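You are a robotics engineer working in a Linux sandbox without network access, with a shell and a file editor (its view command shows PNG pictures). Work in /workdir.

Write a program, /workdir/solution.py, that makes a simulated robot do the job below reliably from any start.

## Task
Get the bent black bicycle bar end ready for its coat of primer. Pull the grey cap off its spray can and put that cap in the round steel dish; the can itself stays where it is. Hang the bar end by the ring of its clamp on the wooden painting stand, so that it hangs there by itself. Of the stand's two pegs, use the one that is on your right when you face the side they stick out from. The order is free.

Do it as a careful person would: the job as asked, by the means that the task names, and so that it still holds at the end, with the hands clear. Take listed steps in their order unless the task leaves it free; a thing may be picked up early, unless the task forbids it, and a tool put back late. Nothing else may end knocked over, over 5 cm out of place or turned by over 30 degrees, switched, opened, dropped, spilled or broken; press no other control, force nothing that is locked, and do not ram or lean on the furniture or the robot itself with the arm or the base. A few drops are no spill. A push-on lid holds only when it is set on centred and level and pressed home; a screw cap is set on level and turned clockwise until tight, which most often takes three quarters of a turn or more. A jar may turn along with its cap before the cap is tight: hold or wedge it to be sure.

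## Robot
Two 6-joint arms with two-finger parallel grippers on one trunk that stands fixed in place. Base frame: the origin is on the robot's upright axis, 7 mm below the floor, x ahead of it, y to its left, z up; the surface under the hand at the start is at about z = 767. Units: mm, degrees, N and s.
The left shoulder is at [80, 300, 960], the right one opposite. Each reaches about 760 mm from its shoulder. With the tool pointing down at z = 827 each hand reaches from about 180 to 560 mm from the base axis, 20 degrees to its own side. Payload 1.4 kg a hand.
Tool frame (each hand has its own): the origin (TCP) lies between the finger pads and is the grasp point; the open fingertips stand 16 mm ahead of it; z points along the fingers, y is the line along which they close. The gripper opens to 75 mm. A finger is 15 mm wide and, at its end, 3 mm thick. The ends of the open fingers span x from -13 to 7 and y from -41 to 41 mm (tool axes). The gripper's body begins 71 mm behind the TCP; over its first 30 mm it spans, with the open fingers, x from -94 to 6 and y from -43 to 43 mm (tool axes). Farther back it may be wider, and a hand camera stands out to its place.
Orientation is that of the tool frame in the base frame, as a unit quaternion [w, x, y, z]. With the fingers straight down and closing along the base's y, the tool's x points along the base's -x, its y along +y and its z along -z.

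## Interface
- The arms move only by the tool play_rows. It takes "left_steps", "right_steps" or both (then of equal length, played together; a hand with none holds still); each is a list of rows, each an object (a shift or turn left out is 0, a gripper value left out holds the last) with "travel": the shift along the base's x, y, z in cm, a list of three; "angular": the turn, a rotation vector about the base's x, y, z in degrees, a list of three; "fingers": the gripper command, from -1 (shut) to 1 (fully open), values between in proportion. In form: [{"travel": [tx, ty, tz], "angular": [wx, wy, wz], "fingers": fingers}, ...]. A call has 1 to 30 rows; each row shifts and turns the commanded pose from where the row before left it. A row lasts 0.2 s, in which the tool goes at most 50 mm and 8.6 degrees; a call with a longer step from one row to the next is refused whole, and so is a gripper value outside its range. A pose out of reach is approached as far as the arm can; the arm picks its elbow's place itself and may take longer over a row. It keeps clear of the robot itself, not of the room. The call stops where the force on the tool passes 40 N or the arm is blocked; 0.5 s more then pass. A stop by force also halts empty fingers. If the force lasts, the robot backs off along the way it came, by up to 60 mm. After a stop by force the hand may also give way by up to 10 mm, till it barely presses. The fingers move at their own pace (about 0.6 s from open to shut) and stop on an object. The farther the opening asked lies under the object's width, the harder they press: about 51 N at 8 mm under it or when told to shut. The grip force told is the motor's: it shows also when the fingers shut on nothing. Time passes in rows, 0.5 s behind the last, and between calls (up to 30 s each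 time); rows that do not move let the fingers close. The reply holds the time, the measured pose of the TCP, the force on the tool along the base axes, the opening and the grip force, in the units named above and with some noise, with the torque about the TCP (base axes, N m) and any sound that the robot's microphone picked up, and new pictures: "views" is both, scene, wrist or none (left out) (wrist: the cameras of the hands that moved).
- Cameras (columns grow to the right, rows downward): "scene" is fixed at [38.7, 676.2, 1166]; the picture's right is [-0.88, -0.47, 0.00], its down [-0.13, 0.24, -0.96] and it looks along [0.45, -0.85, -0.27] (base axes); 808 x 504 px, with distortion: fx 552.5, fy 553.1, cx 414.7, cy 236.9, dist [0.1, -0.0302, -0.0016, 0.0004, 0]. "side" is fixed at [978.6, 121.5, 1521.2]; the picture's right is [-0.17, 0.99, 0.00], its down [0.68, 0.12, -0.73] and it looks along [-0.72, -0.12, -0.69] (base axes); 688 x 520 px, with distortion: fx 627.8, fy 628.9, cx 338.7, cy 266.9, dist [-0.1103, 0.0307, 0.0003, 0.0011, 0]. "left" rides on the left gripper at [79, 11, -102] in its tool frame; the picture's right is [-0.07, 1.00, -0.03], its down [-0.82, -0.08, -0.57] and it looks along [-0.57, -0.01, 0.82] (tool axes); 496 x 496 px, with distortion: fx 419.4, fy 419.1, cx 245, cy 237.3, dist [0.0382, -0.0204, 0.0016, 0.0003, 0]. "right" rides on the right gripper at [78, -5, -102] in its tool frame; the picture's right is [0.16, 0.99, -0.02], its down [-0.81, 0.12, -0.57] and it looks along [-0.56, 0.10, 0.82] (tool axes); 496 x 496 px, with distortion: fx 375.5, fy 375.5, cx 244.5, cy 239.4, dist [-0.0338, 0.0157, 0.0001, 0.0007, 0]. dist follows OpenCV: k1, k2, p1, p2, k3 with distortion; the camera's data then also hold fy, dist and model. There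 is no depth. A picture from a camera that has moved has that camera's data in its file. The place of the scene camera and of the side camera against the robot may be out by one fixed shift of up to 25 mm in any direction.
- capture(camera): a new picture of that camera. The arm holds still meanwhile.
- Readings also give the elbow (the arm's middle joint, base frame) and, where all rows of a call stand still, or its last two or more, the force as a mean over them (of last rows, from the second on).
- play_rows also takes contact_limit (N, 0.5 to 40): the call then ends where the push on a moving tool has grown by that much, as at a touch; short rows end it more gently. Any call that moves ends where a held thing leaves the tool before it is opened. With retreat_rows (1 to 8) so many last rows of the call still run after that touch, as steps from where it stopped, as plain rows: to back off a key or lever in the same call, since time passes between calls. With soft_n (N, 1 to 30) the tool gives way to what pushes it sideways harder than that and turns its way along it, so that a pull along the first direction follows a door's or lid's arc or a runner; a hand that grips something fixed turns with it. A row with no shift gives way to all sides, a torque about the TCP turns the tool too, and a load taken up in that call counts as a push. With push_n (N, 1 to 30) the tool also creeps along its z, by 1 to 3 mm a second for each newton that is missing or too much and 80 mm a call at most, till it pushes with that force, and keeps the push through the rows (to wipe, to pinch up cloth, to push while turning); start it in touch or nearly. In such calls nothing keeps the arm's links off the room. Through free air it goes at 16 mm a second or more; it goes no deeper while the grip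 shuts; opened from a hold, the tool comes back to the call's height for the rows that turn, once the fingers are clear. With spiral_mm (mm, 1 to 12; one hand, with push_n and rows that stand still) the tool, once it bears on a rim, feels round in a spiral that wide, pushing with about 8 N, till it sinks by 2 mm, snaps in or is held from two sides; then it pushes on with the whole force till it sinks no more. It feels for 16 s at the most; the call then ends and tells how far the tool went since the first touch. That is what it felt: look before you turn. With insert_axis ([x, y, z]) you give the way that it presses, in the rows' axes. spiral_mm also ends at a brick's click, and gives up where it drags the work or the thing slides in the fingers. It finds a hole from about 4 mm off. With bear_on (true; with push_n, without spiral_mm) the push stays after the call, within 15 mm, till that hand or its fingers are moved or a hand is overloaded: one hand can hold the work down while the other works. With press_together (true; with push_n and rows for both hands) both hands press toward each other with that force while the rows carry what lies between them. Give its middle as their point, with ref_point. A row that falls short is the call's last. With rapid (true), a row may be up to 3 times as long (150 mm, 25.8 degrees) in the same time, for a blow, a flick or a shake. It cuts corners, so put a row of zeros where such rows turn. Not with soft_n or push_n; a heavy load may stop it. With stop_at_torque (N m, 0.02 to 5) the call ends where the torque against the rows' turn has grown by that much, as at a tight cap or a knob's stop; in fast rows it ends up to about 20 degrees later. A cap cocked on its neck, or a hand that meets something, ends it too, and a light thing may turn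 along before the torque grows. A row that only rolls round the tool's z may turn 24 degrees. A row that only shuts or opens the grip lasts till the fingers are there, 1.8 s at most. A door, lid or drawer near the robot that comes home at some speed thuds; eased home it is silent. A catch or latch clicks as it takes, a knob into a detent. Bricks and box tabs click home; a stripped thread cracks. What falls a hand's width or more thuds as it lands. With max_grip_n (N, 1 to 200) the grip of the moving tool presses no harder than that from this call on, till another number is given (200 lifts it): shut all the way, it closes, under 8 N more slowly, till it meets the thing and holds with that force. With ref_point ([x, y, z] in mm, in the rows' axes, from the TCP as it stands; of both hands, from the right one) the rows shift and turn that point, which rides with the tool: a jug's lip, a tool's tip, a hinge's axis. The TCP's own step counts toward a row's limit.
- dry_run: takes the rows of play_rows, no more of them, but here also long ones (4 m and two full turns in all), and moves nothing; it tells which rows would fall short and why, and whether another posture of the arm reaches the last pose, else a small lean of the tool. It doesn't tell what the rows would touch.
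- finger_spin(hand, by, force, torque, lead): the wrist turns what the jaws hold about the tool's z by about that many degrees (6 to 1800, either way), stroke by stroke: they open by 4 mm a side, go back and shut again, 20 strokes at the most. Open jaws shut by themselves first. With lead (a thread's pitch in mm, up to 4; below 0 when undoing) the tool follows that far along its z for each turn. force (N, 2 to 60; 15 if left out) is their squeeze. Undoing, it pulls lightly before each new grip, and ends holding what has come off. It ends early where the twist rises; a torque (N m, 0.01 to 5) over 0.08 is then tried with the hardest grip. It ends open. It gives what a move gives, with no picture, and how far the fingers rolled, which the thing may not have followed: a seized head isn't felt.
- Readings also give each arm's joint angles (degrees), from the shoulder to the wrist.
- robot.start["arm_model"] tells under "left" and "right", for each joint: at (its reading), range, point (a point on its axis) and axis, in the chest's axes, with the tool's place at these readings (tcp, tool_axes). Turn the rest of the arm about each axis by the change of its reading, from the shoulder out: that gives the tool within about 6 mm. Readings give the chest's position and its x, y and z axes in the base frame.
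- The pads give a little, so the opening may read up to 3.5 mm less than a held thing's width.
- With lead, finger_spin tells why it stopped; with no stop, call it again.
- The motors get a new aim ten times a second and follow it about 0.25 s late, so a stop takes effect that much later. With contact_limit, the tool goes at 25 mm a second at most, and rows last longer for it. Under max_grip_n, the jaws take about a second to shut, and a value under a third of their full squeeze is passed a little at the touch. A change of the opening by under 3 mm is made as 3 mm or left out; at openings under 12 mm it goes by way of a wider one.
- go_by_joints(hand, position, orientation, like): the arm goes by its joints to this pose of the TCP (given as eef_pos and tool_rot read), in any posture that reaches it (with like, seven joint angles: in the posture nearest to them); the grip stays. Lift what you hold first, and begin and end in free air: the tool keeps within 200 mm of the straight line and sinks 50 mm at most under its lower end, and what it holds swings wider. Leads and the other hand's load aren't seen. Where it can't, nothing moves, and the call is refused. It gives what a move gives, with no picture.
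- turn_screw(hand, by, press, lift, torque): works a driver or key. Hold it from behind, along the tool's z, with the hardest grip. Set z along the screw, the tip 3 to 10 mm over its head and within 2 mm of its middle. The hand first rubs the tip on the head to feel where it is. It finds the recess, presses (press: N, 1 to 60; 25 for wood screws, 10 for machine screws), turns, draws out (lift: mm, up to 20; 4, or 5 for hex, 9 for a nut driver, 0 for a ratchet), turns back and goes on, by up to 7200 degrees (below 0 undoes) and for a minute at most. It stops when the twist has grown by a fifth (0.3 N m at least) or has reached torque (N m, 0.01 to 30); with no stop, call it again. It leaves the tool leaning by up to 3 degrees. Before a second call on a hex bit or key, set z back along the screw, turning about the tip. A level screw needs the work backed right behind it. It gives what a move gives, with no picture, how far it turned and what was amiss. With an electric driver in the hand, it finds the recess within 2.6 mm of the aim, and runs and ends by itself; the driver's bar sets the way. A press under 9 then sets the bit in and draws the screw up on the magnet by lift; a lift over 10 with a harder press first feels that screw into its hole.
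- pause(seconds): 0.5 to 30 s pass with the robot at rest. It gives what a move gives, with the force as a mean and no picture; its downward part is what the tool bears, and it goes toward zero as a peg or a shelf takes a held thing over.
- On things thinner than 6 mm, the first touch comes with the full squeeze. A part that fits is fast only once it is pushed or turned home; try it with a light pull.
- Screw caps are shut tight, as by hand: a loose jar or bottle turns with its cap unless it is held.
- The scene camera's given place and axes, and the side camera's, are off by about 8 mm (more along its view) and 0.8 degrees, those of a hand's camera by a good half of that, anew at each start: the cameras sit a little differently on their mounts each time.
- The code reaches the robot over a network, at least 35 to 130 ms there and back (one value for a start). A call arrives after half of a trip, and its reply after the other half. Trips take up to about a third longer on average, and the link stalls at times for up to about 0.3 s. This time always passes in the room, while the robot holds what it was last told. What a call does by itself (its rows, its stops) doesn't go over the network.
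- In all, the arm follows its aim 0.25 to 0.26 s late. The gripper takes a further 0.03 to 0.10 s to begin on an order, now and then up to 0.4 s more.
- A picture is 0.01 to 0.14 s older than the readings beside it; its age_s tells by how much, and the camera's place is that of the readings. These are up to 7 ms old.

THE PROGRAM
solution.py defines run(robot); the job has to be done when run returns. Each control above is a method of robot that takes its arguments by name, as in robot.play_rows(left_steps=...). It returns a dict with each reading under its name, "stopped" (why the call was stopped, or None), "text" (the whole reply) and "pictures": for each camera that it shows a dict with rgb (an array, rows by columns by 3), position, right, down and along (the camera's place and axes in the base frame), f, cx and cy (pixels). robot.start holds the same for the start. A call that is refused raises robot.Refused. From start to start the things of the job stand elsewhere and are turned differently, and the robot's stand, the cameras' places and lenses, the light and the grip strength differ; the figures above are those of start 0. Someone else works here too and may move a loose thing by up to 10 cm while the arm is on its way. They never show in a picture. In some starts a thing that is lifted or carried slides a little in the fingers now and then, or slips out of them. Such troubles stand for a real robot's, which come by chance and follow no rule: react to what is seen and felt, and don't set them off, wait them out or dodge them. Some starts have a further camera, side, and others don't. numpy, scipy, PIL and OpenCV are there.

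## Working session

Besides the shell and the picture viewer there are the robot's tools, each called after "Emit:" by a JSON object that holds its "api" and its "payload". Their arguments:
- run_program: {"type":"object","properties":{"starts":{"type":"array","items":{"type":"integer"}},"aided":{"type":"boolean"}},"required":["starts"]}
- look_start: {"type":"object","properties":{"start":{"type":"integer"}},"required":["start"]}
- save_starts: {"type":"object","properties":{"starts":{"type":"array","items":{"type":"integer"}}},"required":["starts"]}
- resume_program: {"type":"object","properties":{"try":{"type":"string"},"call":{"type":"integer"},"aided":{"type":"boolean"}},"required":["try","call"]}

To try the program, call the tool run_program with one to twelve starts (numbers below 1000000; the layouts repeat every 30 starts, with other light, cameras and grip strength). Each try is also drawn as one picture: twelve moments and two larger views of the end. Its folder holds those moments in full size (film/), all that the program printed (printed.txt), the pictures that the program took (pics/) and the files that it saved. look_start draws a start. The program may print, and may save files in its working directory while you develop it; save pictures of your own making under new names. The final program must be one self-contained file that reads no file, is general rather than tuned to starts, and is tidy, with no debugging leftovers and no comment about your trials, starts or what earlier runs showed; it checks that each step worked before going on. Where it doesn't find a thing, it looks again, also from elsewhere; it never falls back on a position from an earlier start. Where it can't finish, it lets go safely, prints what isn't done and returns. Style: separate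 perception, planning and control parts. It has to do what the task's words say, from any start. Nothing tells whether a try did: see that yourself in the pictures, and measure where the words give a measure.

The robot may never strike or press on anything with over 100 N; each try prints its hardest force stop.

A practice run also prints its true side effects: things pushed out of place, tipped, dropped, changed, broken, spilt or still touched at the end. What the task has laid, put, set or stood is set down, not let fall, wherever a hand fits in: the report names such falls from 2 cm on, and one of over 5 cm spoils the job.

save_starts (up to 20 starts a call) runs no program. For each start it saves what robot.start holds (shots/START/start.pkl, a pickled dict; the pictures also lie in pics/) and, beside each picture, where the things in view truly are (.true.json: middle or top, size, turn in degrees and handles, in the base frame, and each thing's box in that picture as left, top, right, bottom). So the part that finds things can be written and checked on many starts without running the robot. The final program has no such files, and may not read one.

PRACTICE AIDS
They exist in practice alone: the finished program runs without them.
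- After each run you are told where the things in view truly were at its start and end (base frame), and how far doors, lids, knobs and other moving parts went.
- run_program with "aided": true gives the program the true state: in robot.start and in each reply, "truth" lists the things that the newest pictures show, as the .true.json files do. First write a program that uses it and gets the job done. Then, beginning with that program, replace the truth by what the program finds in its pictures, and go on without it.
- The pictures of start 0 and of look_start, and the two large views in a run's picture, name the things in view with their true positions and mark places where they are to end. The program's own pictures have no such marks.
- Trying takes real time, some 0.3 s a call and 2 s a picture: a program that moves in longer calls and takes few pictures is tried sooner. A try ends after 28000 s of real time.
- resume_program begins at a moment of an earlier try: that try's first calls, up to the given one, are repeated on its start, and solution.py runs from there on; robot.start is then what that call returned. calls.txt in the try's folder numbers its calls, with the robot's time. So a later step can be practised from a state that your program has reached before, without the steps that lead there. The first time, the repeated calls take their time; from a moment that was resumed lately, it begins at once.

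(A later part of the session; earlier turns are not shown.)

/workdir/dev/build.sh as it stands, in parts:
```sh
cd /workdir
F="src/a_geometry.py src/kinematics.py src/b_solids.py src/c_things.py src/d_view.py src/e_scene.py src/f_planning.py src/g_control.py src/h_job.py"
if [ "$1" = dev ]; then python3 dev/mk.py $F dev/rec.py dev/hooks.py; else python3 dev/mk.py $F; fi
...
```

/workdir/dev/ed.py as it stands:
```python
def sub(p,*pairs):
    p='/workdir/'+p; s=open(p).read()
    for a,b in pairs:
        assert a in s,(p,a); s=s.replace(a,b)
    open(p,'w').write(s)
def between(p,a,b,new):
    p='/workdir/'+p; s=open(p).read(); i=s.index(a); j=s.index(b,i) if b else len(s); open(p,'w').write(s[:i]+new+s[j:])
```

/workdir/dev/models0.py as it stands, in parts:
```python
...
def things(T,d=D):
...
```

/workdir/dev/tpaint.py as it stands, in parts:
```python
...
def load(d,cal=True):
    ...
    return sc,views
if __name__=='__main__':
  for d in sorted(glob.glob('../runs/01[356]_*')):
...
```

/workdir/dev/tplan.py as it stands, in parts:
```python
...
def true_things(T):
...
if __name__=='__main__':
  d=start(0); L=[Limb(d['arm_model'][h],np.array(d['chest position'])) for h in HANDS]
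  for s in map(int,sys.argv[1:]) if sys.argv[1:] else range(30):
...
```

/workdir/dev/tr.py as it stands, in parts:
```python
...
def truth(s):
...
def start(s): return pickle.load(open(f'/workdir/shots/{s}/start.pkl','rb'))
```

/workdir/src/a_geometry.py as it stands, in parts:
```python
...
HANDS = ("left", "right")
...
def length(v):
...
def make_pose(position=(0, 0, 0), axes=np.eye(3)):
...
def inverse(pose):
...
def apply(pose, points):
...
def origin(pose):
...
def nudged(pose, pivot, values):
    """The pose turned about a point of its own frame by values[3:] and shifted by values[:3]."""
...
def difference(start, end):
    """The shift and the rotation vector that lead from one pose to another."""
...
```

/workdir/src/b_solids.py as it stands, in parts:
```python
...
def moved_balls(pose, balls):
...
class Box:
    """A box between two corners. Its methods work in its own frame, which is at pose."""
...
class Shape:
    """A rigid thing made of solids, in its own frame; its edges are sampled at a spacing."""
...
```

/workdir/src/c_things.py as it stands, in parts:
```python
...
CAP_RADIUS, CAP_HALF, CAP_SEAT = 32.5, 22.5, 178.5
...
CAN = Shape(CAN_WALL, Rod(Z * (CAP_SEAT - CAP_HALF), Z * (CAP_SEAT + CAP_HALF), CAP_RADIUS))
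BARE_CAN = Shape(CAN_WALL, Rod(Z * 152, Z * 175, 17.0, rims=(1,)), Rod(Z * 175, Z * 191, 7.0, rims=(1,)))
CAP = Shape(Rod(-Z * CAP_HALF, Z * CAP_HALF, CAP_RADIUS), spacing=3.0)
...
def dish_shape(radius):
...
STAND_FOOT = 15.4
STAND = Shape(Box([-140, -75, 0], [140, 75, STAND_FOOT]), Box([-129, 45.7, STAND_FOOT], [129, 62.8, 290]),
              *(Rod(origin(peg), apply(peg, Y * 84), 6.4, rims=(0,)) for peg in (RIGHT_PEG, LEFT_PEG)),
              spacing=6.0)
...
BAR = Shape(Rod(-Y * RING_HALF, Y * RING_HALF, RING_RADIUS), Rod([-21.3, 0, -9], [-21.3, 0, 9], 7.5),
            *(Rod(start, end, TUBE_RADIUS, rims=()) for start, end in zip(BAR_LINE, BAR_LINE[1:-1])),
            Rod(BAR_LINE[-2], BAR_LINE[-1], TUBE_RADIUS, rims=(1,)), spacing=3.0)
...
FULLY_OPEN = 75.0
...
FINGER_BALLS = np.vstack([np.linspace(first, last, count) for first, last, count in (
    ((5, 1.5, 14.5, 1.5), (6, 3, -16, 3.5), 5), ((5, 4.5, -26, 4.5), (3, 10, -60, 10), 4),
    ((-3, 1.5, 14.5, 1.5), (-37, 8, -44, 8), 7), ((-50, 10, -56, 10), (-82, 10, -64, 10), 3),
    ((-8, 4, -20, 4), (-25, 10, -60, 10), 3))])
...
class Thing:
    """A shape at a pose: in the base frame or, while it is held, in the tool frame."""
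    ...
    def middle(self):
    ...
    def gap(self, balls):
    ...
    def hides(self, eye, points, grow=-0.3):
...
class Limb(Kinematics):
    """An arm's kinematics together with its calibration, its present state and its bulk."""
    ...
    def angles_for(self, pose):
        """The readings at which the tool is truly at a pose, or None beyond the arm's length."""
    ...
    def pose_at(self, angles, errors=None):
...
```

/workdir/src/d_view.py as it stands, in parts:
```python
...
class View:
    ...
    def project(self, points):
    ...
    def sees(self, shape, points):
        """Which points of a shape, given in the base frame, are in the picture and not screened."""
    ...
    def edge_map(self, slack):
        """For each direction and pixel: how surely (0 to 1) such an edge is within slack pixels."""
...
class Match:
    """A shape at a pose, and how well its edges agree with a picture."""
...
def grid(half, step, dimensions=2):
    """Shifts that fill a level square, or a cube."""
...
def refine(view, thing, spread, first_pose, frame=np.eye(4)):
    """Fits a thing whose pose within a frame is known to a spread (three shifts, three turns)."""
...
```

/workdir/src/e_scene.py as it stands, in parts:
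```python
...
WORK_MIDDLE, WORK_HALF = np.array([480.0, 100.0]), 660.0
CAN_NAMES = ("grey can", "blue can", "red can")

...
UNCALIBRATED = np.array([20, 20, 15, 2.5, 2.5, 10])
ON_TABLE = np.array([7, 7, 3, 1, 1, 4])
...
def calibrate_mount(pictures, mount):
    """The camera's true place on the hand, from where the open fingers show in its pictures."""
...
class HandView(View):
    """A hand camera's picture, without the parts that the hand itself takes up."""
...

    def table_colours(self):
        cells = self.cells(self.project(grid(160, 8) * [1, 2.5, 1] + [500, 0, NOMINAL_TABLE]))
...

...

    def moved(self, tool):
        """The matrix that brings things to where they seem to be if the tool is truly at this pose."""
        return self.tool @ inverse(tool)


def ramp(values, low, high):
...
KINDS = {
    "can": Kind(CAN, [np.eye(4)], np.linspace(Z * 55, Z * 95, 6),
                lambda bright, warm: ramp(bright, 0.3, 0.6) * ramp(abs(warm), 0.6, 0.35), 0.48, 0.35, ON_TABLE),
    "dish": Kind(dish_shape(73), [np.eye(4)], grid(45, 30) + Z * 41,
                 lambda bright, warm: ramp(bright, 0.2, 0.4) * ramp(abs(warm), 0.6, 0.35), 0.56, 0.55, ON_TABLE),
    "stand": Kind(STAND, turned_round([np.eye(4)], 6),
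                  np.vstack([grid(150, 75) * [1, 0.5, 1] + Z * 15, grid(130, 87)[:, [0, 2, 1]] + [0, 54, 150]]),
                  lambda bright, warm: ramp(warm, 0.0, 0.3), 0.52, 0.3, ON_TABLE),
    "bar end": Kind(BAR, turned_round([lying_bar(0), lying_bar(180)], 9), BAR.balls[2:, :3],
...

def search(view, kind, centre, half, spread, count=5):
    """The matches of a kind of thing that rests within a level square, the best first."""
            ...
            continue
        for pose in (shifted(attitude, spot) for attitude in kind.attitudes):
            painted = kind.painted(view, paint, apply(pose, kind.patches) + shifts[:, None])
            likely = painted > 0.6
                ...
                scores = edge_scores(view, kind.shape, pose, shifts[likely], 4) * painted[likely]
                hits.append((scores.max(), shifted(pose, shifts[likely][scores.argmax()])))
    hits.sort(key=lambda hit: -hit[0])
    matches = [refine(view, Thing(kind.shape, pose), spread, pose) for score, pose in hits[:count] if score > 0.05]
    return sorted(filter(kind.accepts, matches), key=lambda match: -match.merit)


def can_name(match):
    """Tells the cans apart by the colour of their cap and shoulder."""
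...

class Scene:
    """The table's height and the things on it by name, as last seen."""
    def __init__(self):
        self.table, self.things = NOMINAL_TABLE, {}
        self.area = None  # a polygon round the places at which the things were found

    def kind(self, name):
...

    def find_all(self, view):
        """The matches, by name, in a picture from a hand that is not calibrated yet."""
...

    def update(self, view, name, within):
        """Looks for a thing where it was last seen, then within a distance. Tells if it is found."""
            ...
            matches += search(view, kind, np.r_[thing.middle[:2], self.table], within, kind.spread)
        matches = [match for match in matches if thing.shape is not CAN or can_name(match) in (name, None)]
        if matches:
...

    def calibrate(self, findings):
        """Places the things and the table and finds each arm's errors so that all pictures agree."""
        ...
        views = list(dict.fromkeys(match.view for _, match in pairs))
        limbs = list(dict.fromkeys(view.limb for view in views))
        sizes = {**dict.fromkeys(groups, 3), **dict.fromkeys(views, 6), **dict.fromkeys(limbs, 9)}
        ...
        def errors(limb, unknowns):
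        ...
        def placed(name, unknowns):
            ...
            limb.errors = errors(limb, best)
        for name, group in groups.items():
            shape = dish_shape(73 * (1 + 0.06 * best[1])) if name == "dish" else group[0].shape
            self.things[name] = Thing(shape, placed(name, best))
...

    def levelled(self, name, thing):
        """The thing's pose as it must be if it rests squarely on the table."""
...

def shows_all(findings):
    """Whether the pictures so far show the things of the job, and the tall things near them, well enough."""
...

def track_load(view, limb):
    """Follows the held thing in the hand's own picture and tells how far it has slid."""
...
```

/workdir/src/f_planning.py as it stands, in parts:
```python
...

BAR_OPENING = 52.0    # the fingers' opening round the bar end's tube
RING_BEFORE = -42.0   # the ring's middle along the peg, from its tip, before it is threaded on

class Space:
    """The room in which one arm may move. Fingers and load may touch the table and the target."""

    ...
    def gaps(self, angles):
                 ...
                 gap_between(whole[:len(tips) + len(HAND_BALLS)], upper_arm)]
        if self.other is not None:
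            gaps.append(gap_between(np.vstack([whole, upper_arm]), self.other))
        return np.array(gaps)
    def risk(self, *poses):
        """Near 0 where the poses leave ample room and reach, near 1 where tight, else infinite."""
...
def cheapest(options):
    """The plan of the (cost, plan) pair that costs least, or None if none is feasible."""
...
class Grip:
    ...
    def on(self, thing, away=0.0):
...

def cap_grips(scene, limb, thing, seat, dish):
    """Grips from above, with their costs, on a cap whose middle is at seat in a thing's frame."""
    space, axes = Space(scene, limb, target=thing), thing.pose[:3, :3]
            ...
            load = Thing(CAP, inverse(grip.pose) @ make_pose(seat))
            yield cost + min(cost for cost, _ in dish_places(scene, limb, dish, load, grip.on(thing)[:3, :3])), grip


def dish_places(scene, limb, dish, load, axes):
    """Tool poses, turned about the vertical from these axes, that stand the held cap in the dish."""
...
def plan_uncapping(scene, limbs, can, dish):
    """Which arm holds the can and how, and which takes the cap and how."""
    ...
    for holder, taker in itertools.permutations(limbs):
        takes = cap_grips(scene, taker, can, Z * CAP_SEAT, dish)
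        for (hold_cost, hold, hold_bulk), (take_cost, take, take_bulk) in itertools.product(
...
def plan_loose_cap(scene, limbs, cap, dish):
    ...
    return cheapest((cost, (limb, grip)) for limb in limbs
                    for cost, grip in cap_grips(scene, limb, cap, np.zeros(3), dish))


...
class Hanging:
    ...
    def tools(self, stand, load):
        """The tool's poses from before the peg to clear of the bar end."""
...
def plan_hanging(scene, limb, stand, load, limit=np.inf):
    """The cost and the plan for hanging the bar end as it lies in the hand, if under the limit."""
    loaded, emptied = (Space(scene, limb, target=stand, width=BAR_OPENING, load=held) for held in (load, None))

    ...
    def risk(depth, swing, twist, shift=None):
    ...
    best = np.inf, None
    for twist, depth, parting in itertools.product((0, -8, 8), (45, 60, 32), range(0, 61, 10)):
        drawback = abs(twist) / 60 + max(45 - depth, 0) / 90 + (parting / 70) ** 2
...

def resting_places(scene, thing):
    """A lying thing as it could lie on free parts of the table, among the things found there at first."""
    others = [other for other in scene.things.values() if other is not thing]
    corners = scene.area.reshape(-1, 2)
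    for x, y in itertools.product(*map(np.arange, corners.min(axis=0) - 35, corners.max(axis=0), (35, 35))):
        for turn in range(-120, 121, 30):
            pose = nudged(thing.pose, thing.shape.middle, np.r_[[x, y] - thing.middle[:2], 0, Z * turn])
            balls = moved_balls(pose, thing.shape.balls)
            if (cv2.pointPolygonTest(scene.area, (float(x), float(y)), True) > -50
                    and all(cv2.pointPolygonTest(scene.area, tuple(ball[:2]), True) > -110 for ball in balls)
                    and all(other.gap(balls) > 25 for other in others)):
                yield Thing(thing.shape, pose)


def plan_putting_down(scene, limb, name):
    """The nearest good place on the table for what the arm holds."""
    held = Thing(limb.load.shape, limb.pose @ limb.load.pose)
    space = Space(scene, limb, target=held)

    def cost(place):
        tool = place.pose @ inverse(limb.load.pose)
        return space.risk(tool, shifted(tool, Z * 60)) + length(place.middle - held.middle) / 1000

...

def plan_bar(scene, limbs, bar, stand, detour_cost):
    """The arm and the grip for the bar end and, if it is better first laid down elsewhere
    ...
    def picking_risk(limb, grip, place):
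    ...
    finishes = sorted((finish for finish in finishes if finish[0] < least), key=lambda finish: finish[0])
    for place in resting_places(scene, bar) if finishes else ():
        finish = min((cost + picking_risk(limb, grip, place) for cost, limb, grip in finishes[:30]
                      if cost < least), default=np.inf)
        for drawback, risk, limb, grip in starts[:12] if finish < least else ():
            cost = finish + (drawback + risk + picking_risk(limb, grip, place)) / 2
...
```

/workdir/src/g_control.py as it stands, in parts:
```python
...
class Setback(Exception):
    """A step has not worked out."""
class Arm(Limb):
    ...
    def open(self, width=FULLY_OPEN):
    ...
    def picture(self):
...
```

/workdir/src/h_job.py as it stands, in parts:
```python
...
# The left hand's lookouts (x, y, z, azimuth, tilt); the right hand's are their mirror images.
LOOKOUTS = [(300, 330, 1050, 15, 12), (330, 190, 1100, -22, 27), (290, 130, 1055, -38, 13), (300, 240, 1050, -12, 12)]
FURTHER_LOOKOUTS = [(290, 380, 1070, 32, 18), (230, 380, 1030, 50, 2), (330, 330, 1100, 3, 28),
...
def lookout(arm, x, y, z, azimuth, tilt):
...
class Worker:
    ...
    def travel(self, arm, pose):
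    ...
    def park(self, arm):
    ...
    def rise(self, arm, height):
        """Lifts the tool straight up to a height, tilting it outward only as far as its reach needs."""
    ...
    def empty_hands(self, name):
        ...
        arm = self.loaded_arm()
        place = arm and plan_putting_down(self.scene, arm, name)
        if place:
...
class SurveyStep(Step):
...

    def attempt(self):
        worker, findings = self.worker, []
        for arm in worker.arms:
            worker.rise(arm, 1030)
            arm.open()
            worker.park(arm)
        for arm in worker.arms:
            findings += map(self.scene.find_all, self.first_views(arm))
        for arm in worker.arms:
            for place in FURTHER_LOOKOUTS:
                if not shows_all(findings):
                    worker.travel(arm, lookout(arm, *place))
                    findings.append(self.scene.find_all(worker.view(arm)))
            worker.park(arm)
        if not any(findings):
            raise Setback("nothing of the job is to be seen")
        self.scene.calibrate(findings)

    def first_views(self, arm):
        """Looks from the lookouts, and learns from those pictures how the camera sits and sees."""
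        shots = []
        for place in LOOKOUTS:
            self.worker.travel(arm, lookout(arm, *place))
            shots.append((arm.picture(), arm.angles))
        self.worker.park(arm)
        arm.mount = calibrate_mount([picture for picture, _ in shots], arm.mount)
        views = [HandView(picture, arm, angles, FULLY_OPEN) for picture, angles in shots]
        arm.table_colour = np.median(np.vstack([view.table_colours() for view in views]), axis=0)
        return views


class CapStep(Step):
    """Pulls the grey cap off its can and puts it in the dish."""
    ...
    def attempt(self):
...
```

```bash
cd /workdir/dev && python3 - <<'E'
from ed import *
sub('src/e_scene.py',
('''    def table_colours(self):''','''    def relocate(self):
        """Takes up the arm's present calibration."""
        self.tool = self.limb.pose_at(self.angles)
        self.pose = self.tool @ self.limb.mount
        self.eye = origin(self.pose)

    def table_colours(self):'''),
('''    def moved(self, tool):''','''    def plainness(self, points):
        """1 where points of the table show as bare, 0 where they do not, -1 where they are hidden."""
        cells = self.cells(self.project(points))
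        bright, warm = (tone[cells] for tone in self.tones)
        plain = (bright > 0.35) & (abs(warm) < 0.25) & (self.edge_map(1).max(axis=0)[cells] < 0.62)
        hidden = np.any([screen.hides(self.eye, points, 8.0) for screen in self.screens], axis=0)
        return np.where(self.clear[cells] & ~hidden, plain, -1)

    def moved(self, tool):'''),
('ramp(warm, 0.0, 0.3)','ramp(warm, 0.0, 0.22)'),
('''        for pose in (shifted(attitude, spot) for attitude in kind.attitudes):
''','''        here = []
        for pose in (shifted(attitude, spot) for attitude in kind.attitudes):
'''),
('''                hits.append((scores.max(), shifted(pose, shifts[likely][scores.argmax()])))
    hits.sort(key=lambda hit: -hit[0])
    matches = [refine(view, Thing(kind.shape, pose), spread, pose) for score, pose in hits[:count] if score > 0.05]
    return sorted(filter(kind.accepts, matches), key=lambda match: -match.merit)
''','''                here.append((scores.max(), shifted(pose, shifts[likely][scores.argmax()])))
        hits += highest(here, 3)
    matches = [refine(view, Thing(kind.shape, pose), spread, pose) for score, pose in highest(hits, 9) if score > 0.04]
    return sorted(filter(kind.accepts, matches), key=lambda match: -match.merit)
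'''),
('''def search(view, kind, centre, half, spread, count=5):''','''def highest(hits, count):
    return sorted(hits, key=lambda hit: -hit[0])[:count]


def search(view, kind, centre, half, spread):'''),
('''        self.area = None  # a polygon round the places at which the things were found
''','''        self.bare, self.occupied = np.empty((2, 0, 3))  # points of the table that are free, and all others
'''))
between('src/e_scene.py','    def find_all(self','    def update(self','''    def candidates(self, views, spread):
        """By name, all the matches in the pictures that may be of that thing, the best first."""
        found = {}
        for view, name in itertools.product(views, ("can", "stand", "dish", "bar end")):
            for match in search(view, KINDS[name], np.r_[WORK_MIDDLE, self.table], WORK_HALF, spread):
                found.setdefault(can_name(match) if name == "can" else name, []).append(match)
        return {name: sorted(matches, key=lambda match: -match.merit) for name, matches in found.items() if name}

    def survey(self, views):
        """Calibrates the arms on the surest matches, then places each thing where the pictures agree best."""
        self.things.clear()
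        self.calibrate(views, {name: agreeing(matches) for name, matches in self.candidates(views, UNCALIBRATED).items()})
        self.calibrate(views, {name: self.elect(views, name, matches)
                               for name, matches in self.candidates(views, ON_TABLE).items()})
        if self.things:
            self.map_table(views)

    def elect(self, views, name, candidates):
        """The matches, in all pictures, of the candidate that they bear out best."""
        most, elected = 0.2, []
        for rank, candidate in enumerate(candidates):
            if not any(agree(candidate, better, 25) for better in candidates[:rank]):
                thing = Thing(candidate.shape, self.levelled(name, candidate))
                matches = [refine(view, thing, ON_TABLE, thing.pose) for view in views
                           if Match(view, thing.shape, thing.pose).seen > 0.25]
                matches = [match for match in matches if may_be(match, name)]
                votes = sum(match.seen * max(match.support - 0.45, -0.12) for match in matches)
                if votes > most:
                    most, elected = votes, [match for match in matches if match.support > 0.5]
        return elected

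    def map_table(self, views):
        """Finds where, among the things, the table is bare."""
        feet = [apply(thing.pose, origin(solid.pose))[:2] for thing in self.things.values() for solid in thing.shape.solids]
        hull = cv2.convexHull(np.float32(feet))
        points = np.r_[WORK_MIDDLE, self.table] + grid(WORK_HALF, 10)
        within = np.array([cv2.pointPolygonTest(hull, tuple(point[:2]), True) for point in points])
        bare = (within > -90) & (np.max([view.plainness(points) for view in views], axis=0) != 0)
        self.bare, self.occupied = points[bare], points[~bare & (within > -120)]

''')
between('src/e_scene.py','    def calibrate(self, findings)','        limbs = list','''    def calibrate(self, views, groups):
        """From each thing's group of matches, places the things and the table and finds the arms' errors."""
        groups = {name: group for name, group in groups.items() if group}
        pairs = [(name, match) for name, group in groups.items() for match in group]
        if not pairs:
            return
''')
between('src/e_scene.py','        for name, group in groups.items():\n            shape = dish','    def levelled','''        self.things.clear()
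        for name, group in groups.items():
            shape = dish_shape(73 * (1 + 0.06 * best[1])) if name == "dish" else group[0].shape
            self.things[name] = Thing(shape, placed(name, best))
        for view in views:
            view.relocate()
            view.screens = list(self.things.values())

''')
between('src/e_scene.py','def shows_all','def track_load','')
sub('src/e_scene.py',('class Scene:','''def may_be(match, name):
    return match.shape is not CAN or can_name(match) in (name, None)


def agree(match, other, within):
    """Whether two matches can be of the same thing."""
    return length(match.middle - other.middle) < within and length(difference(match.pose, other.pose)[1]) < within / 3


def agreeing(matches):
    """The best group of sure matches, from more than one picture, that are roughly at one pose."""
    sure = [match for match in matches if match.support > 0.63]
    groups = [list({other.view: other for other in sure[::-1] if agree(match, other, 75)}.values())[::-1]
              for match in sure]
    return max((group for group in groups if len(group) > 1), default=[],
               key=lambda group: sum(match.merit ** 2 for match in group))


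class Scene:'''),
('if thing.shape is not CAN or can_name(match) in (name, None)]','if may_be(match, name)]'))
between('src/h_job.py','LOOKOUTS = [','PARKING','''LOOKOUTS = [(260, 290, 1040, 35, 16), (270, 175, 1035, 28, 14), (300, 170, 1070, -15, 30),
            (240, 140, 1060, -55, 22), (245, 390, 1035, -12, 15)]
FURTHER_LOOKOUTS = [(240, 440, 1035, 55, 14), (290, 380, 1070, 32, 18), (330, 330, 1100, 3, 28),
                    (290, 130, 1040, -38, 9), (300, 240, 1050, -12, 12)]
''')
between('src/h_job.py','''    def attempt(self):
        worker, findings''','class CapStep','''    def attempt(self):
        worker, views = self.worker, []
        for arm in worker.arms:
            worker.rise(arm, 1030)
            arm.open()
            worker.park(arm)
        for places in (LOOKOUTS, FURTHER_LOOKOUTS):
            views += [view for arm in worker.arms for view in self.look_round(arm, places)]
            self.scene.survey(views)
            if {*CAN_NAMES, "dish", "stand", "bar end"} <= self.things.keys():
                break
        if "stand" not in self.things:
            raise Setback("the stand is not to be seen")

    def look_round(self, arm, places):
        """Looks from the lookouts; from the first pictures it learns how the camera sits and sees."""
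        shots = []
        for place in places:
            self.worker.travel(arm, lookout(arm, *place))
            shots.append((arm.picture(), arm.angles))
        self.worker.park(arm)
        if arm.table_colour is None:
            arm.mount = calibrate_mount([picture for picture, _ in shots], arm.mount)
        views = [HandView(picture, arm, angles, FULLY_OPEN) for picture, angles in shots]
        arm.table_colour = np.median(np.vstack([view.table_colours() for view in views]), axis=0)
        return views


''')
E
cat > tsv.py <<'E'
from tpaint import *
np.set_printoptions(precision=0)
NM={'grey can':'can','blue can':'blue','red can':'red','dish':'dish','stand':'stand','bar end':'bar'}
_el=Scene.elect
def el(s,views,name,c):
    r=_el(s,views,name,c); s.info[name]='%d'%len(r)+'v%.1f'%sum(m.seen*(m.support-.45) for m in r); return r
Scene.elect=el
def one(d):
    tr,views=load(d,False); views=views[:] if ALL else [v for L in dict.fromkeys(v.limb for v in views) for v in [w for w in views if w.limb is L][:5]]
    sc=Scene(); sc.info={}; t=time.time(); sc.survey(views)
    out=[d[-4:],len(views),'%.0fs'%(time.time()-t),'%.1f'%(sc.table-tr.table)]
    for n,k in NM.items(): out+=[k,sc.info.get(n),(sc.things[n].middle-tr.things[k].middle)[:2] if n in sc.things and k in tr.things else '-']
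    print(*out,flush=True)
    im=np.zeros((132,132,3),np.uint8)
    for P,c in((sc.bare,(90,160,90)),(sc.occupied,(0,0,255))):
        ij=((np.r_[WORK_MIDDLE]+660-P[:,:2])/10).astype(int); im[ij[:,0],ij[:,1]]=c
    im=cv2.resize(im,None,fx=3,fy=3,interpolation=0); u=lambda p:tuple(((WORK_MIDDLE+660-np.array(p[:2]))*.3).astype(int)[::-1])
    for n,t in truth(int(d.split('start')[-1])%30).items():
        if 'centre' in t and 'cap' not in n: cv2.putText(im,n.split()[-1][:3],u(t['centre']),0,.35,(255,255,255))
    cv2.imwrite('/tmp/b_%s.png'%d[-3:],im)
if __name__=='__main__':
    ALL=0
    from multiprocessing import Pool
    cv2.setNumThreads(1)
    Pool(2).map(one,[x for p in sys.argv[1:] for x in sorted(glob.glob('../runs/%s*'%p))],1)
E
OMP_NUM_THREADS=1 python3 tsv.py 013 015 016
```

```text
rt19 10 38s 0.0 can 6v1.6 [-0.  1.] blue None - red None - dish 0v0.0 - stand 6v0.6 [0. 1.] bar 2v0.3 [-1.  1.]
art0 9 42s 0.0 can 6v1.5 [ 0. -1.] blue 4v0.9 [ 0. -1.] red 2v0.5 [ 0. -0.] dish None - stand 6v1.0 [ 1. -3.] bar 4v0.9 [-0. -1.]
art4 8 51s 0.0 can 6v1.5 [ 1. -2.] blue 4v1.0 [ 2. -1.] red 2v0.2 [3. 1.] dish 0v0.0 - stand 6v1.0 [ 2. -2.] bar 7v1.3 [ 2. -1.]
t121 10 56s 1.2 can 6v1.6 [2. 2.] blue None - red None - dish 5v0.7 [6. 2.] stand 3v0.7 [3. 3.] bar 4v0.9 [1. 3.]
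t123 8 38s 0.5 can 5v1.3 [-0.  0.] blue 4v0.9 [2. 0.] red 2v0.4 [ 3. -0.] dish None - stand 7v1.0 [ 0. -3.] bar 7v1.1 [ 1. -0.]
t122 10 48s -0.4 can 6v1.7 [ 2. -1.] blue 4v1.0 [1. 0.] red 3v0.7 [1. 1.] dish 0v0.0 - stand 6v0.9 [ 2. -1.] bar 6v1.4 [1. 0.]
t126 8 41s -0.4 can 7v1.8 [-0. -0.] blue 4v1.1 [0. 1.] red 1v0.3 [1. 1.] dish None - stand 7v0.9 [-1. -0.] bar 7v1.5 [0. 1.]
t125 10 51s -0.3 can 5v1.2 [1. 0.] blue 3v0.9 [3. 1.] red 1v0.3 [3. 1.] dish 2v0.3 [ 0. -1.] stand 6v0.9 [ 2. -1.] bar 4v0.9 [1. 1.]
t127 8 45s 0.1 can 6v1.6 [ 0. -1.] blue 4v1.0 [ 2. -0.] red 2v0.5 [3. 0.] dish 0v0.0 - stand 6v0.9 [-0. -2.] bar 7v1.5 [ 1. -1.]
t128 9 50s -0.2 can 3v0.8 [0. 2.] blue 2v0.7 [2. 2.] red 1v0.4 [2. 3.] dish 0v0.0 - stand 6v1.2 [1. 1.] bar 4v0.8 [1. 3.]
t129 9 42s -0.5 can 6v1.6 [-0.  0.] blue 3v0.8 [ 1. -1.] red 2v0.5 [1. 0.] dish None - stand 5v0.9 [ 0. -1.] bar 8v1.1 [0. 0.]
```

```bash
cd /workdir/dev && python3 - <<'E'
from ed import *
sub('src/e_scene.py',('search(view, KINDS[name], np.r_[WORK','search(view, self.kind(name), np.r_[WORK'),
('''            shape = dish_shape(73 * (1 + 0.06 * best[1])) if name == "dish" else group[0].shape
''','''            shape = group[0].shape
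            if name == "dish":
                shape = dish_shape(shape.solids[0].radius * (1 + 0.06 * best[1]))
'''))
E
OMP_NUM_THREADS=1 python3 tsv.py 013 015 016; python3 sheet.py /tmp/s.png 4 396 396 /tmp/b_12[1-9].png
```

```text
rt19 10 38s 0.3 can 6v1.6 [-1.  2.] blue None - red None - dish 6v1.4 [1. 0.] stand 6v0.6 [0. 2.] bar 2v0.3 [-1.  3.]
art0 9 43s 0.2 can 6v1.5 [ 0. -1.] blue 4v0.9 [ 0. -0.] red 2v0.5 [-0.  0.] dish 5v1.0 [-0. -1.] stand 6v1.0 [ 1. -2.] bar 4v0.9 [-0. -1.]
art4 8 46s -0.0 can 6v1.5 [ 2. -1.] blue 4v1.0 [ 2. -0.] red 2v0.2 [3. 1.] dish 5v1.0 [-1.  1.] stand 6v1.0 [ 2. -1.] bar 7v1.3 [ 2. -0.]
t121 10 53s 1.2 can 6v1.6 [2. 2.] blue None - red None - dish 5v0.7 [6. 2.] stand 3v0.7 [3. 3.] bar 4v0.9 [1. 3.]
t122 10 45s -0.7 can 6v1.7 [ 1. -2.] blue 4v1.0 [ 2. -1.] red 3v0.7 [1. 0.] dish 5v0.9 [-2. -0.] stand 6v0.9 [ 1. -2.] bar 6v1.4 [ 0. -0.]
t123 8 38s 0.0 can 5v1.3 [-0.  0.] blue 4v0.9 [1. 1.] red 2v0.4 [1. 1.] dish 6v1.4 [-1. -1.] stand 7v1.0 [ 1. -2.] bar 7v1.1 [ 0. -0.]
t126 8 40s -0.3 can 7v1.8 [-0.  0.] blue 4v1.1 [1. 1.] red 1v0.3 [1. 1.] dish 3v0.7 [ 0. -1.] stand 7v0.9 [-0.  0.] bar 7v1.5 [0. 1.]
t125 10 50s -0.3 can 5v1.2 [1. 0.] blue 3v0.9 [3. 1.] red 1v0.3 [3. 1.] dish 2v0.3 [ 0. -1.] stand 6v0.9 [ 2. -1.] bar 4v0.9 [1. 1.]
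t127 8 45s 0.4 can 6v1.6 [ 1. -0.] blue 4v1.0 [2. 1.] red 2v0.5 [3. 1.] dish 7v1.4 [1. 0.] stand 6v0.9 [ 1. -1.] bar 7v1.5 [2. 0.]
t128 9 52s 0.1 can 3v0.8 [1. 2.] blue 2v0.7 [2. 2.] red 1v0.4 [2. 3.] dish 6v1.6 [0. 0.] stand 6v1.2 [1. 2.] bar 4v0.8 [1. 3.]
t129 9 45s -0.3 can 6v1.6 [0. 0.] blue 3v0.8 [0. 0.] red 2v0.5 [0. 1.] dish 6v1.1 [-0. -1.] stand 5v0.9 [ 1. -0.] bar 8v1.1 [1. 1.]
```

View /tmp/s.png

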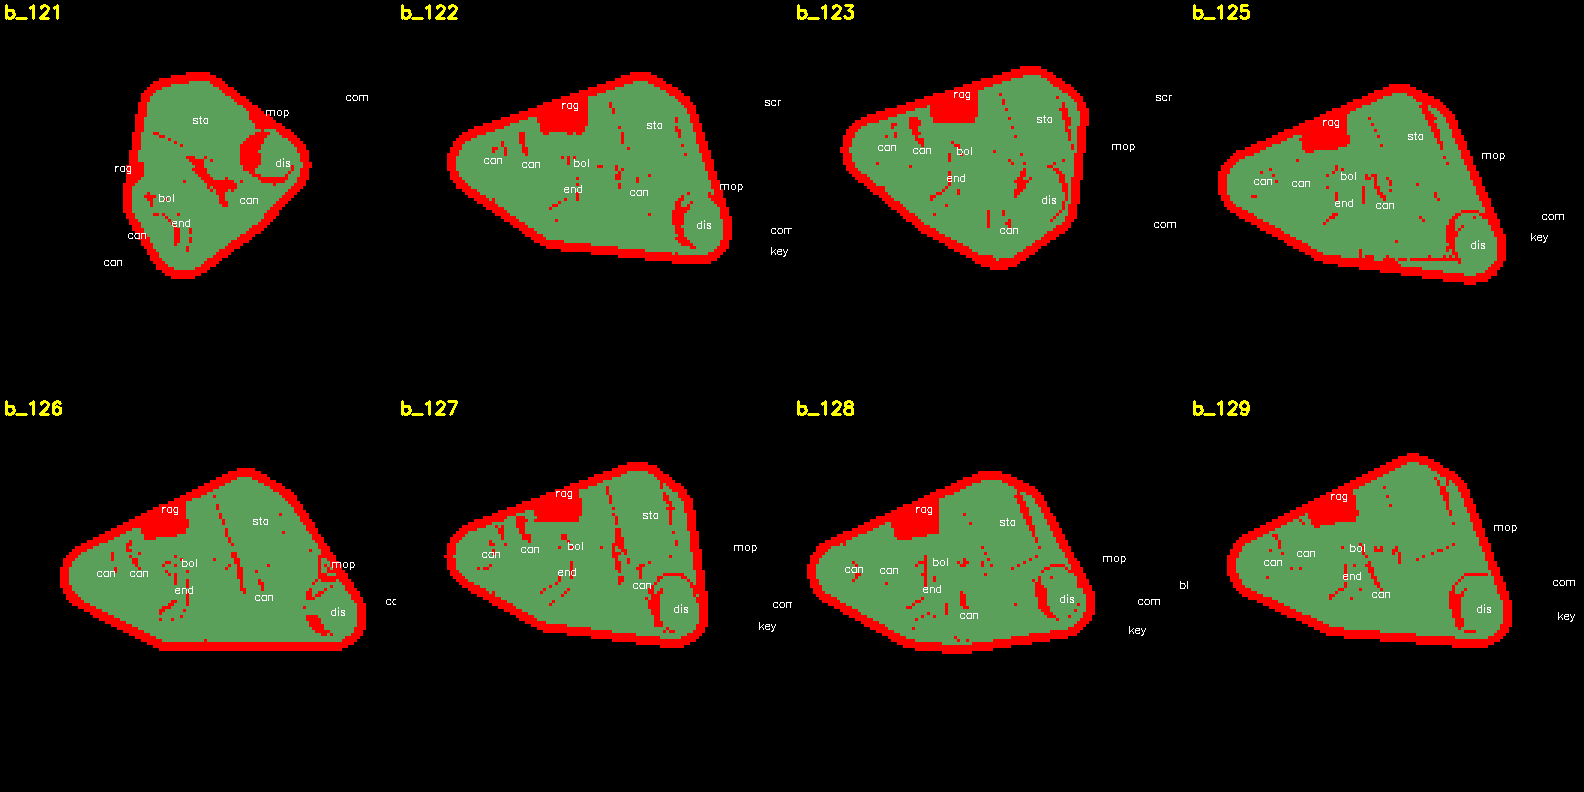

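```bash
cd /workdir/dev && python3 - <<'E'
from ed import *
sub('src/e_scene.py',
('''        bare = (within > -90) & (np.max([view.plainness(points) for view in views], axis=0) != 0)
        self.bare, self.occupied = points[bare], points[~bare & (within > -120)]
''','''        bare = (within > -70) & (np.max([view.plainness(points) for view in views], axis=0) != 0)
        self.spots = points[(within > -45) & (np.rint((points - points[0]) / 10) % 3 == 0).all(axis=1)]
        self.clutter = points[~bare & (within > -180)]
'''),
('''        self.bare, self.occupied = np.empty((2, 0, 3))  # points of the table that are free, and all others
''','''        self.spots = np.empty((0, 3))    # places among the things at which something could be laid down
        self.clutter = np.empty((0, 3))  # points round about them that are not known to be bare table
'''))
sub('src/c_things.py',('''STAND = Shape(Box([-140, -75, 0], [140, 75, STAND_FOOT]), Box([-129, 45.7, STAND_FOOT], [129, 62.8, 290]),
''','''BOARD = Shape(Box([-129, 45.7, STAND_FOOT], [129, 62.8, 290]))
STAND = Shape(Box([-140, -75, 0], [140, 75, STAND_FOOT]), *BOARD.solids,
'''))
sub('src/f_planning.py',
('''BAR_OPENING = 52.0    # the fingers' opening round the bar end's tube
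RING_BEFORE = -42.0   #''','''BAR_OPENING = 52.0   # the fingers' opening round the bar end's tube on the table
BAR_PARTING = 38.0   # and when they let go of it at the peg
RING_BEFORE = -42.0  #'''),
('''Fingers and load may touch the table and the target."""''','''Fingers and load may touch the table and the target,
    but the fingers not the stand's board."""'''),
('''        if self.other is not None:
''','''        if self.target and self.target.shape is STAND:
            gaps.append(2 * Thing(BOARD, self.target.pose).gap(tips[:2 * len(FINGER_BALLS)]) - 5)
        if self.other is not None:
'''),
('''            yield cost + min(cost for cost, _ in dish_places(scene, limb, dish, load, grip.on(thing)[:3, :3])), grip
''','''            placing = min(cost for cost, _ in dish_places(scene, limb, dish, load, grip.on(thing)[:3, :3]))
            yield cost + min(placing, relay_cost), grip
'''),
('''def cap_grips(scene, limb, thing, seat, dish):
    """Grips from above, with their costs, on a cap whose middle is at seat in a thing's frame."""''','''def cap_grips(scene, limb, thing, seat, dish, relay_cost):
    """Grips from above, with their costs, on a cap whose middle is at seat in a thing's frame.
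    Instead of reaching the dish, the arm may leave that to the other one at relay_cost."""'''),
('takes = cap_grips(scene, taker, can, Z * CAP_SEAT, dish)','takes = cap_grips(scene, taker, can, Z * CAP_SEAT, dish, 1.0)'),
('in cap_grips(scene, limb, cap, np.zeros(3), dish))\n','''in cap_grips(scene, limb, cap, np.zeros(3), dish, 3.0))


def plan_relay(scene, limb, other, dish):
    """A place for the held cap from which the other arm can take it to the dish."""
    places = sorted(putting_places(scene, limb, "cap"),
                    key=lambda option: option[0] + length(option[1].middle - other.base - X * 300) / 300)
    return cheapest((cost + taking, place) for cost, place in places[:15]
                    for taking, _ in cap_grips(scene, other, place, np.zeros(3), dish, np.inf))
'''),
('target=stand, width=BAR_OPENING, load=held','target=stand, width=BAR_PARTING, load=held'),
('(45, 60, 32)','(45, 54, 34)'),
('''    for place in resting_places(scene, bar) if finishes else ():
        finish = min((cost + picking_risk(limb, grip, place) for cost, limb, grip in finishes[:30]
                      if cost < least), default=np.inf)
''','''    for clutter, place in resting_places(scene, bar) if finishes else ():
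        finish = clutter + min((cost + picking_risk(limb, grip, place) for cost, limb, grip in finishes[:30]
                                if clutter + cost < least), default=np.inf)
'''))
between('src/f_planning.py','def resting_places','def plan_bar','''def resting_places(scene, thing):
    """A lying thing as it could lie elsewhere on the table, each with a cost for the clutter there."""
    others = [other for other in scene.things.values() if other is not thing]
    for spot, turn in itertools.product(scene.spots, range(-120, 121, 30)):
        pose = nudged(thing.pose, thing.shape.middle, np.r_[(spot - thing.middle) * [1, 1, 0], Z * turn])
        balls = moved_balls(pose, thing.shape.balls)
        if all(other.gap(balls) > 25 for other in others):
            clutter = (cdist(scene.clutter[:, :2], balls[:, :2]) < balls[:, 3] + 12).any(axis=1).sum()
            if clutter < 25:
                yield clutter / 60, Thing(thing.shape, pose)


def putting_places(scene, limb, name):
    """The places on the table, with their costs, at which the arm can lay down what it holds."""
    held = Thing(limb.load.shape, limb.pose @ limb.load.pose)
    space = Space(scene, limb, target=held)
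    for clutter, place in resting_places(scene, Thing(held.shape, scene.levelled(name, held))):
        tool = place.pose @ inverse(limb.load.pose)
        yield clutter + space.risk(tool, shifted(tool, Z * 60)) + length(place.middle - held.middle) / 2000, place


''')
sub('src/h_job.py',('place = arm and plan_putting_down(self.scene, arm, name)','place = arm and cheapest(putting_places(self.scene, arm, name))'))
E
cat > tplan2.py <<'E'
from tplan import *
NM={'can':'grey can','blue':'blue can','red':'red can','bar':'bar end'}
def true_scene(s):
    t=true_things(truth(s)); sc=Scene(); sc.table=t.table; sc.things.update({NM.get(k,k):v for k,v in t.things.items()})
    sc.map_table([types.SimpleNamespace(plainness=lambda p:np.ones(len(p)))]); return sc
d=start(0); L=[Limb(d['arm_model'][h],np.array(d['chest position'])) for h in HANDS]
def gs(l,g): return 'LR'[L.index(l)]+' x%d z%.0f l%d t%d%s'%(g.pose[0,3],g.pose[2,3],round(np.degrees(np.arcsin(g.pose[2,1]))),round(np.degrees(np.arcsin(-g.pose[2,0]))),'' if inverse(g.pose)[0,3]<0 else ' back')
def one(s):
    sc=true_scene(s); o=sc.things; t0=time.time(); out=[s]
    if 'c' in MODE:
        p=plan_uncapping(sc,L,o['grey can'],o['dish']); l,g=p[2:]; l.angles=l.angles_for(g.on(o['grey can'])); l.load=Thing(CAP,inverse(g.pose)@make_pose(Z*CAP_SEAT))
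        c=min(c for c,_ in dish_places(sc,l,o['dish'],l.load,l.pose[:3,:3])); out+=['take','LR'[L.index(l)],'dish %.2f'%c]
        if c>.6: r=plan_relay(sc,l,p[0],o['dish']); out+=['relay',r and r.middle]
        l.load=None
    if 'b' in MODE:
        o['grey can'].shape=BARE_CAN; p=plan_bar(sc,L,o['bar end'],o['stand'],.35)
        if p:
            l,g,place=p
            if place: out+=[gs(l,g),'via',place.middle[:2]]; o['bar end']=place; l,g,_=plan_bar(sc,L,place,o['stand'],9)
            ld=Thing(BAR,inverse(g.pose)); c,H=plan_hanging(sc,l,o['stand'],ld); sp=Space(sc,l,target=o['stand'],width=38,load=ld)
            q=[l.angles_for(P) for P in H.tools(o['stand'],ld)[:5]]
            out+=[gs(l,g),'c%.2f'%c,H.threading,H.parting,H.twist,H.depth,'r%d g%d f%d'%(min(map(l.reserve,q)),min(sp.gaps(x)[:-1].min() for x in q),min(sp.gaps(x)[-1]/2+2.5 for x in q))]
    return ' '.join(map(str,out))+' %.0fs'%(time.time()-t0)
if __name__=='__main__':
    MODE=sys.argv[1]
    from multiprocessing import Pool
    print(*Pool(2).map(one,list(map(int,sys.argv[2:])) or range(30),1),sep='\n')
E
OMP_NUM_THREADS=1 timeout 570 python3 tplan2.py cb 0 1 2 3 4 5 6 7 8 9 10 11
```

```text
0 take L dish 0.08 L x74 z6 l-16 t13 c0.28 30 10 0 45 r18 g27 f19 1s
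1 take R dish 0.03 R x74 z4 l0 t28 c0.62 30 30 0 34 r13 g26 f23 2s
2 take R dish 0.05 L x139 z6 l0 t14 via [455. 105.] R x139 z9 l16 t13 c0.44 80 30 0 54 r22 g31 f58 10s
3 take R dish 0.01 L x139 z8 l-16 t13 c0.24 20 10 0 45 r14 g25 f52 2s
4 take R dish 0.03 L x74 z5 l-16 t0 c1.24 40 40 8 34 r9 g19 f29 7s
5 take L dish 0.04 L x139 z6 l0 t28 c0.34 60 30 0 54 r20 g35 f61 1s
6 take R dish 0.01 L x139 z6 l0 t14 via [455. 105.] R x139 z8 l16 t0 c0.70 80 40 0 54 r15 g19 f34 11s
7 take R dish 0.02 L x139 z5 l0 t40 c1.24 80 60 8 54 r11 g18 f84 9s
8 take L dish 0.07 L x139 z6 l0 t28 c0.25 60 20 0 54 r19 g48 f57 1s
9 take L dish 0.11 L x48 z5 l-16 t13 c0.39 10 10 0 34 r12 g44 f29 3s
10 take R dish 0.10 L x139 z6 l0 t14 via [455. 135.] R x139 z8 l16 t0 c0.54 80 40 0 54 r21 g32 f34 11s
11 take R dish 0.01 L x139 z7 l-16 t0 c0.29 20 20 0 45 r18 g36 f35 2s
```

```bash
cd /workdir/dev && OMP_NUM_THREADS=1 timeout 570 python3 tplan2.py cb $(seq 12 29); python3 sheet.py /tmp/s.png 4 400 400 ../runs/016_start123/v2[4-7]*.jpg; sed -n '/PLAN bar/,/#111/p' ../runs/016_start123/log.txt | sed 's/  */ /g'
```

```text
12 take R dish 0.02 L x139 z8 l-16 t27 c0.42 20 20 8 45 r17 g30 f69 2s
13 take R dish 0.01 L x139 z6 l0 t14 via [485. 135.] R x139 z8 l16 t0 c0.28 50 20 0 54 r30 g36 f32 9s
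14 take R dish 0.02 L x139 z8 l-16 t27 c0.45 20 20 8 45 r13 g37 f69 3s
15 take R dish 0.07 L x139 z6 l0 t28 via [ 485. -105.] R x139 z9 l16 t13 c0.55 80 30 0 54 r12 g36 f58 11s
16 take R dish 0.07 L x48 z4 l0 t14 c0.94 10 10 8 45 r10 g9 f14 6s
17 take R dish 0.01 L x139 z5 l0 t40 c1.09 70 60 0 45 r9 g25 f93 8s
18 take L dish 0.07 L x74 z6 l-16 t13 c0.30 20 10 0 45 r14 g36 f19 1s
19 take L dish 0.01 L x48 z4 l-16 t-12 c0.67 30 20 8 34 r35 g25 f28 3s
20 take R dish 0.14 L x139 z8 l-16 t13 c0.45 0 0 8 34 r13 g43 f58 1s
21 take R dish 0.04 L x139 z6 l0 t14 via [425. 165.] R x139 z6 l0 t28 c0.83 80 50 0 54 r14 g21 f73 11s
22 take R dish 0.07 L x139 z6 l0 t28 via [ 485. -105.] R x139 z6 l0 t14 c0.32 10 10 0 45 r25 g20 f43 7s
23 take L dish 0.08 L x48 z5 l-16 t13 c0.46 10 10 0 34 r10 g29 f29 3s
24 take R dish 0.06 L x48 z4 l0 t14 via [365. 105.] L x139 z8 l-16 t27 c0.67 0 0 8 45 r16 g25 f69 6s
25 take R dish 0.01 L x139 z6 l0 t14 c0.30 30 30 0 45 r21 g38 f63 1s
26 take R dish 0.04 L x139 z6 l0 t14 via [425. 105.] R x139 z6 l0 t14 c0.58 30 20 8 54 r12 g22 f55 4s
27 take R dish 0.02 L x48 z4 l0 t28 c0.70 20 20 8 45 r11 g15 f15 4s
28 take R dish 0.10 L x74 z5 l-16 t0 c0.89 30 10 0 45 r11 g9 f17 8s
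29 take R dish 0.03 L x48 z4 l-16 t0 c0.62 0 0 0 34 r15 g14 f29 7s
PLAN bar left [140. -41.2 7.9] lean,tilt [-16. 13.4] via None
 settle l 1 [ 0.3 -1.2 0.6]
#91 see l bar end True 0.75/0.64 [604.2 217.4 774.1] d [-0.8 4. 4.1] tilt 1.3 v24
 settle l 6 [-0.7 0.6 -1.2]
#99 see l bar end True 0.73/0.52 [604.3 217.5 774.7] d [0.1 0.1 0.4] tilt 1.1 v25
 settle l 6 [-2.1 -0.3 -2.8]
 move l [ 1.5 -0.2 3.9]
#107 CLOSE l 20.8 [468.3 262.1 784.4]
#109 load 0.09/0.51 [0. 0. 0.] [0. 0. 0.] v26
PLAN 20 10 0 45 [array([174.8, 207.8, -48.6]), array([329.3, 11.1, 142.9])]
#111 load 0.12/0.51 [0. 0. 0.] [0. 0. 0.] v27
```

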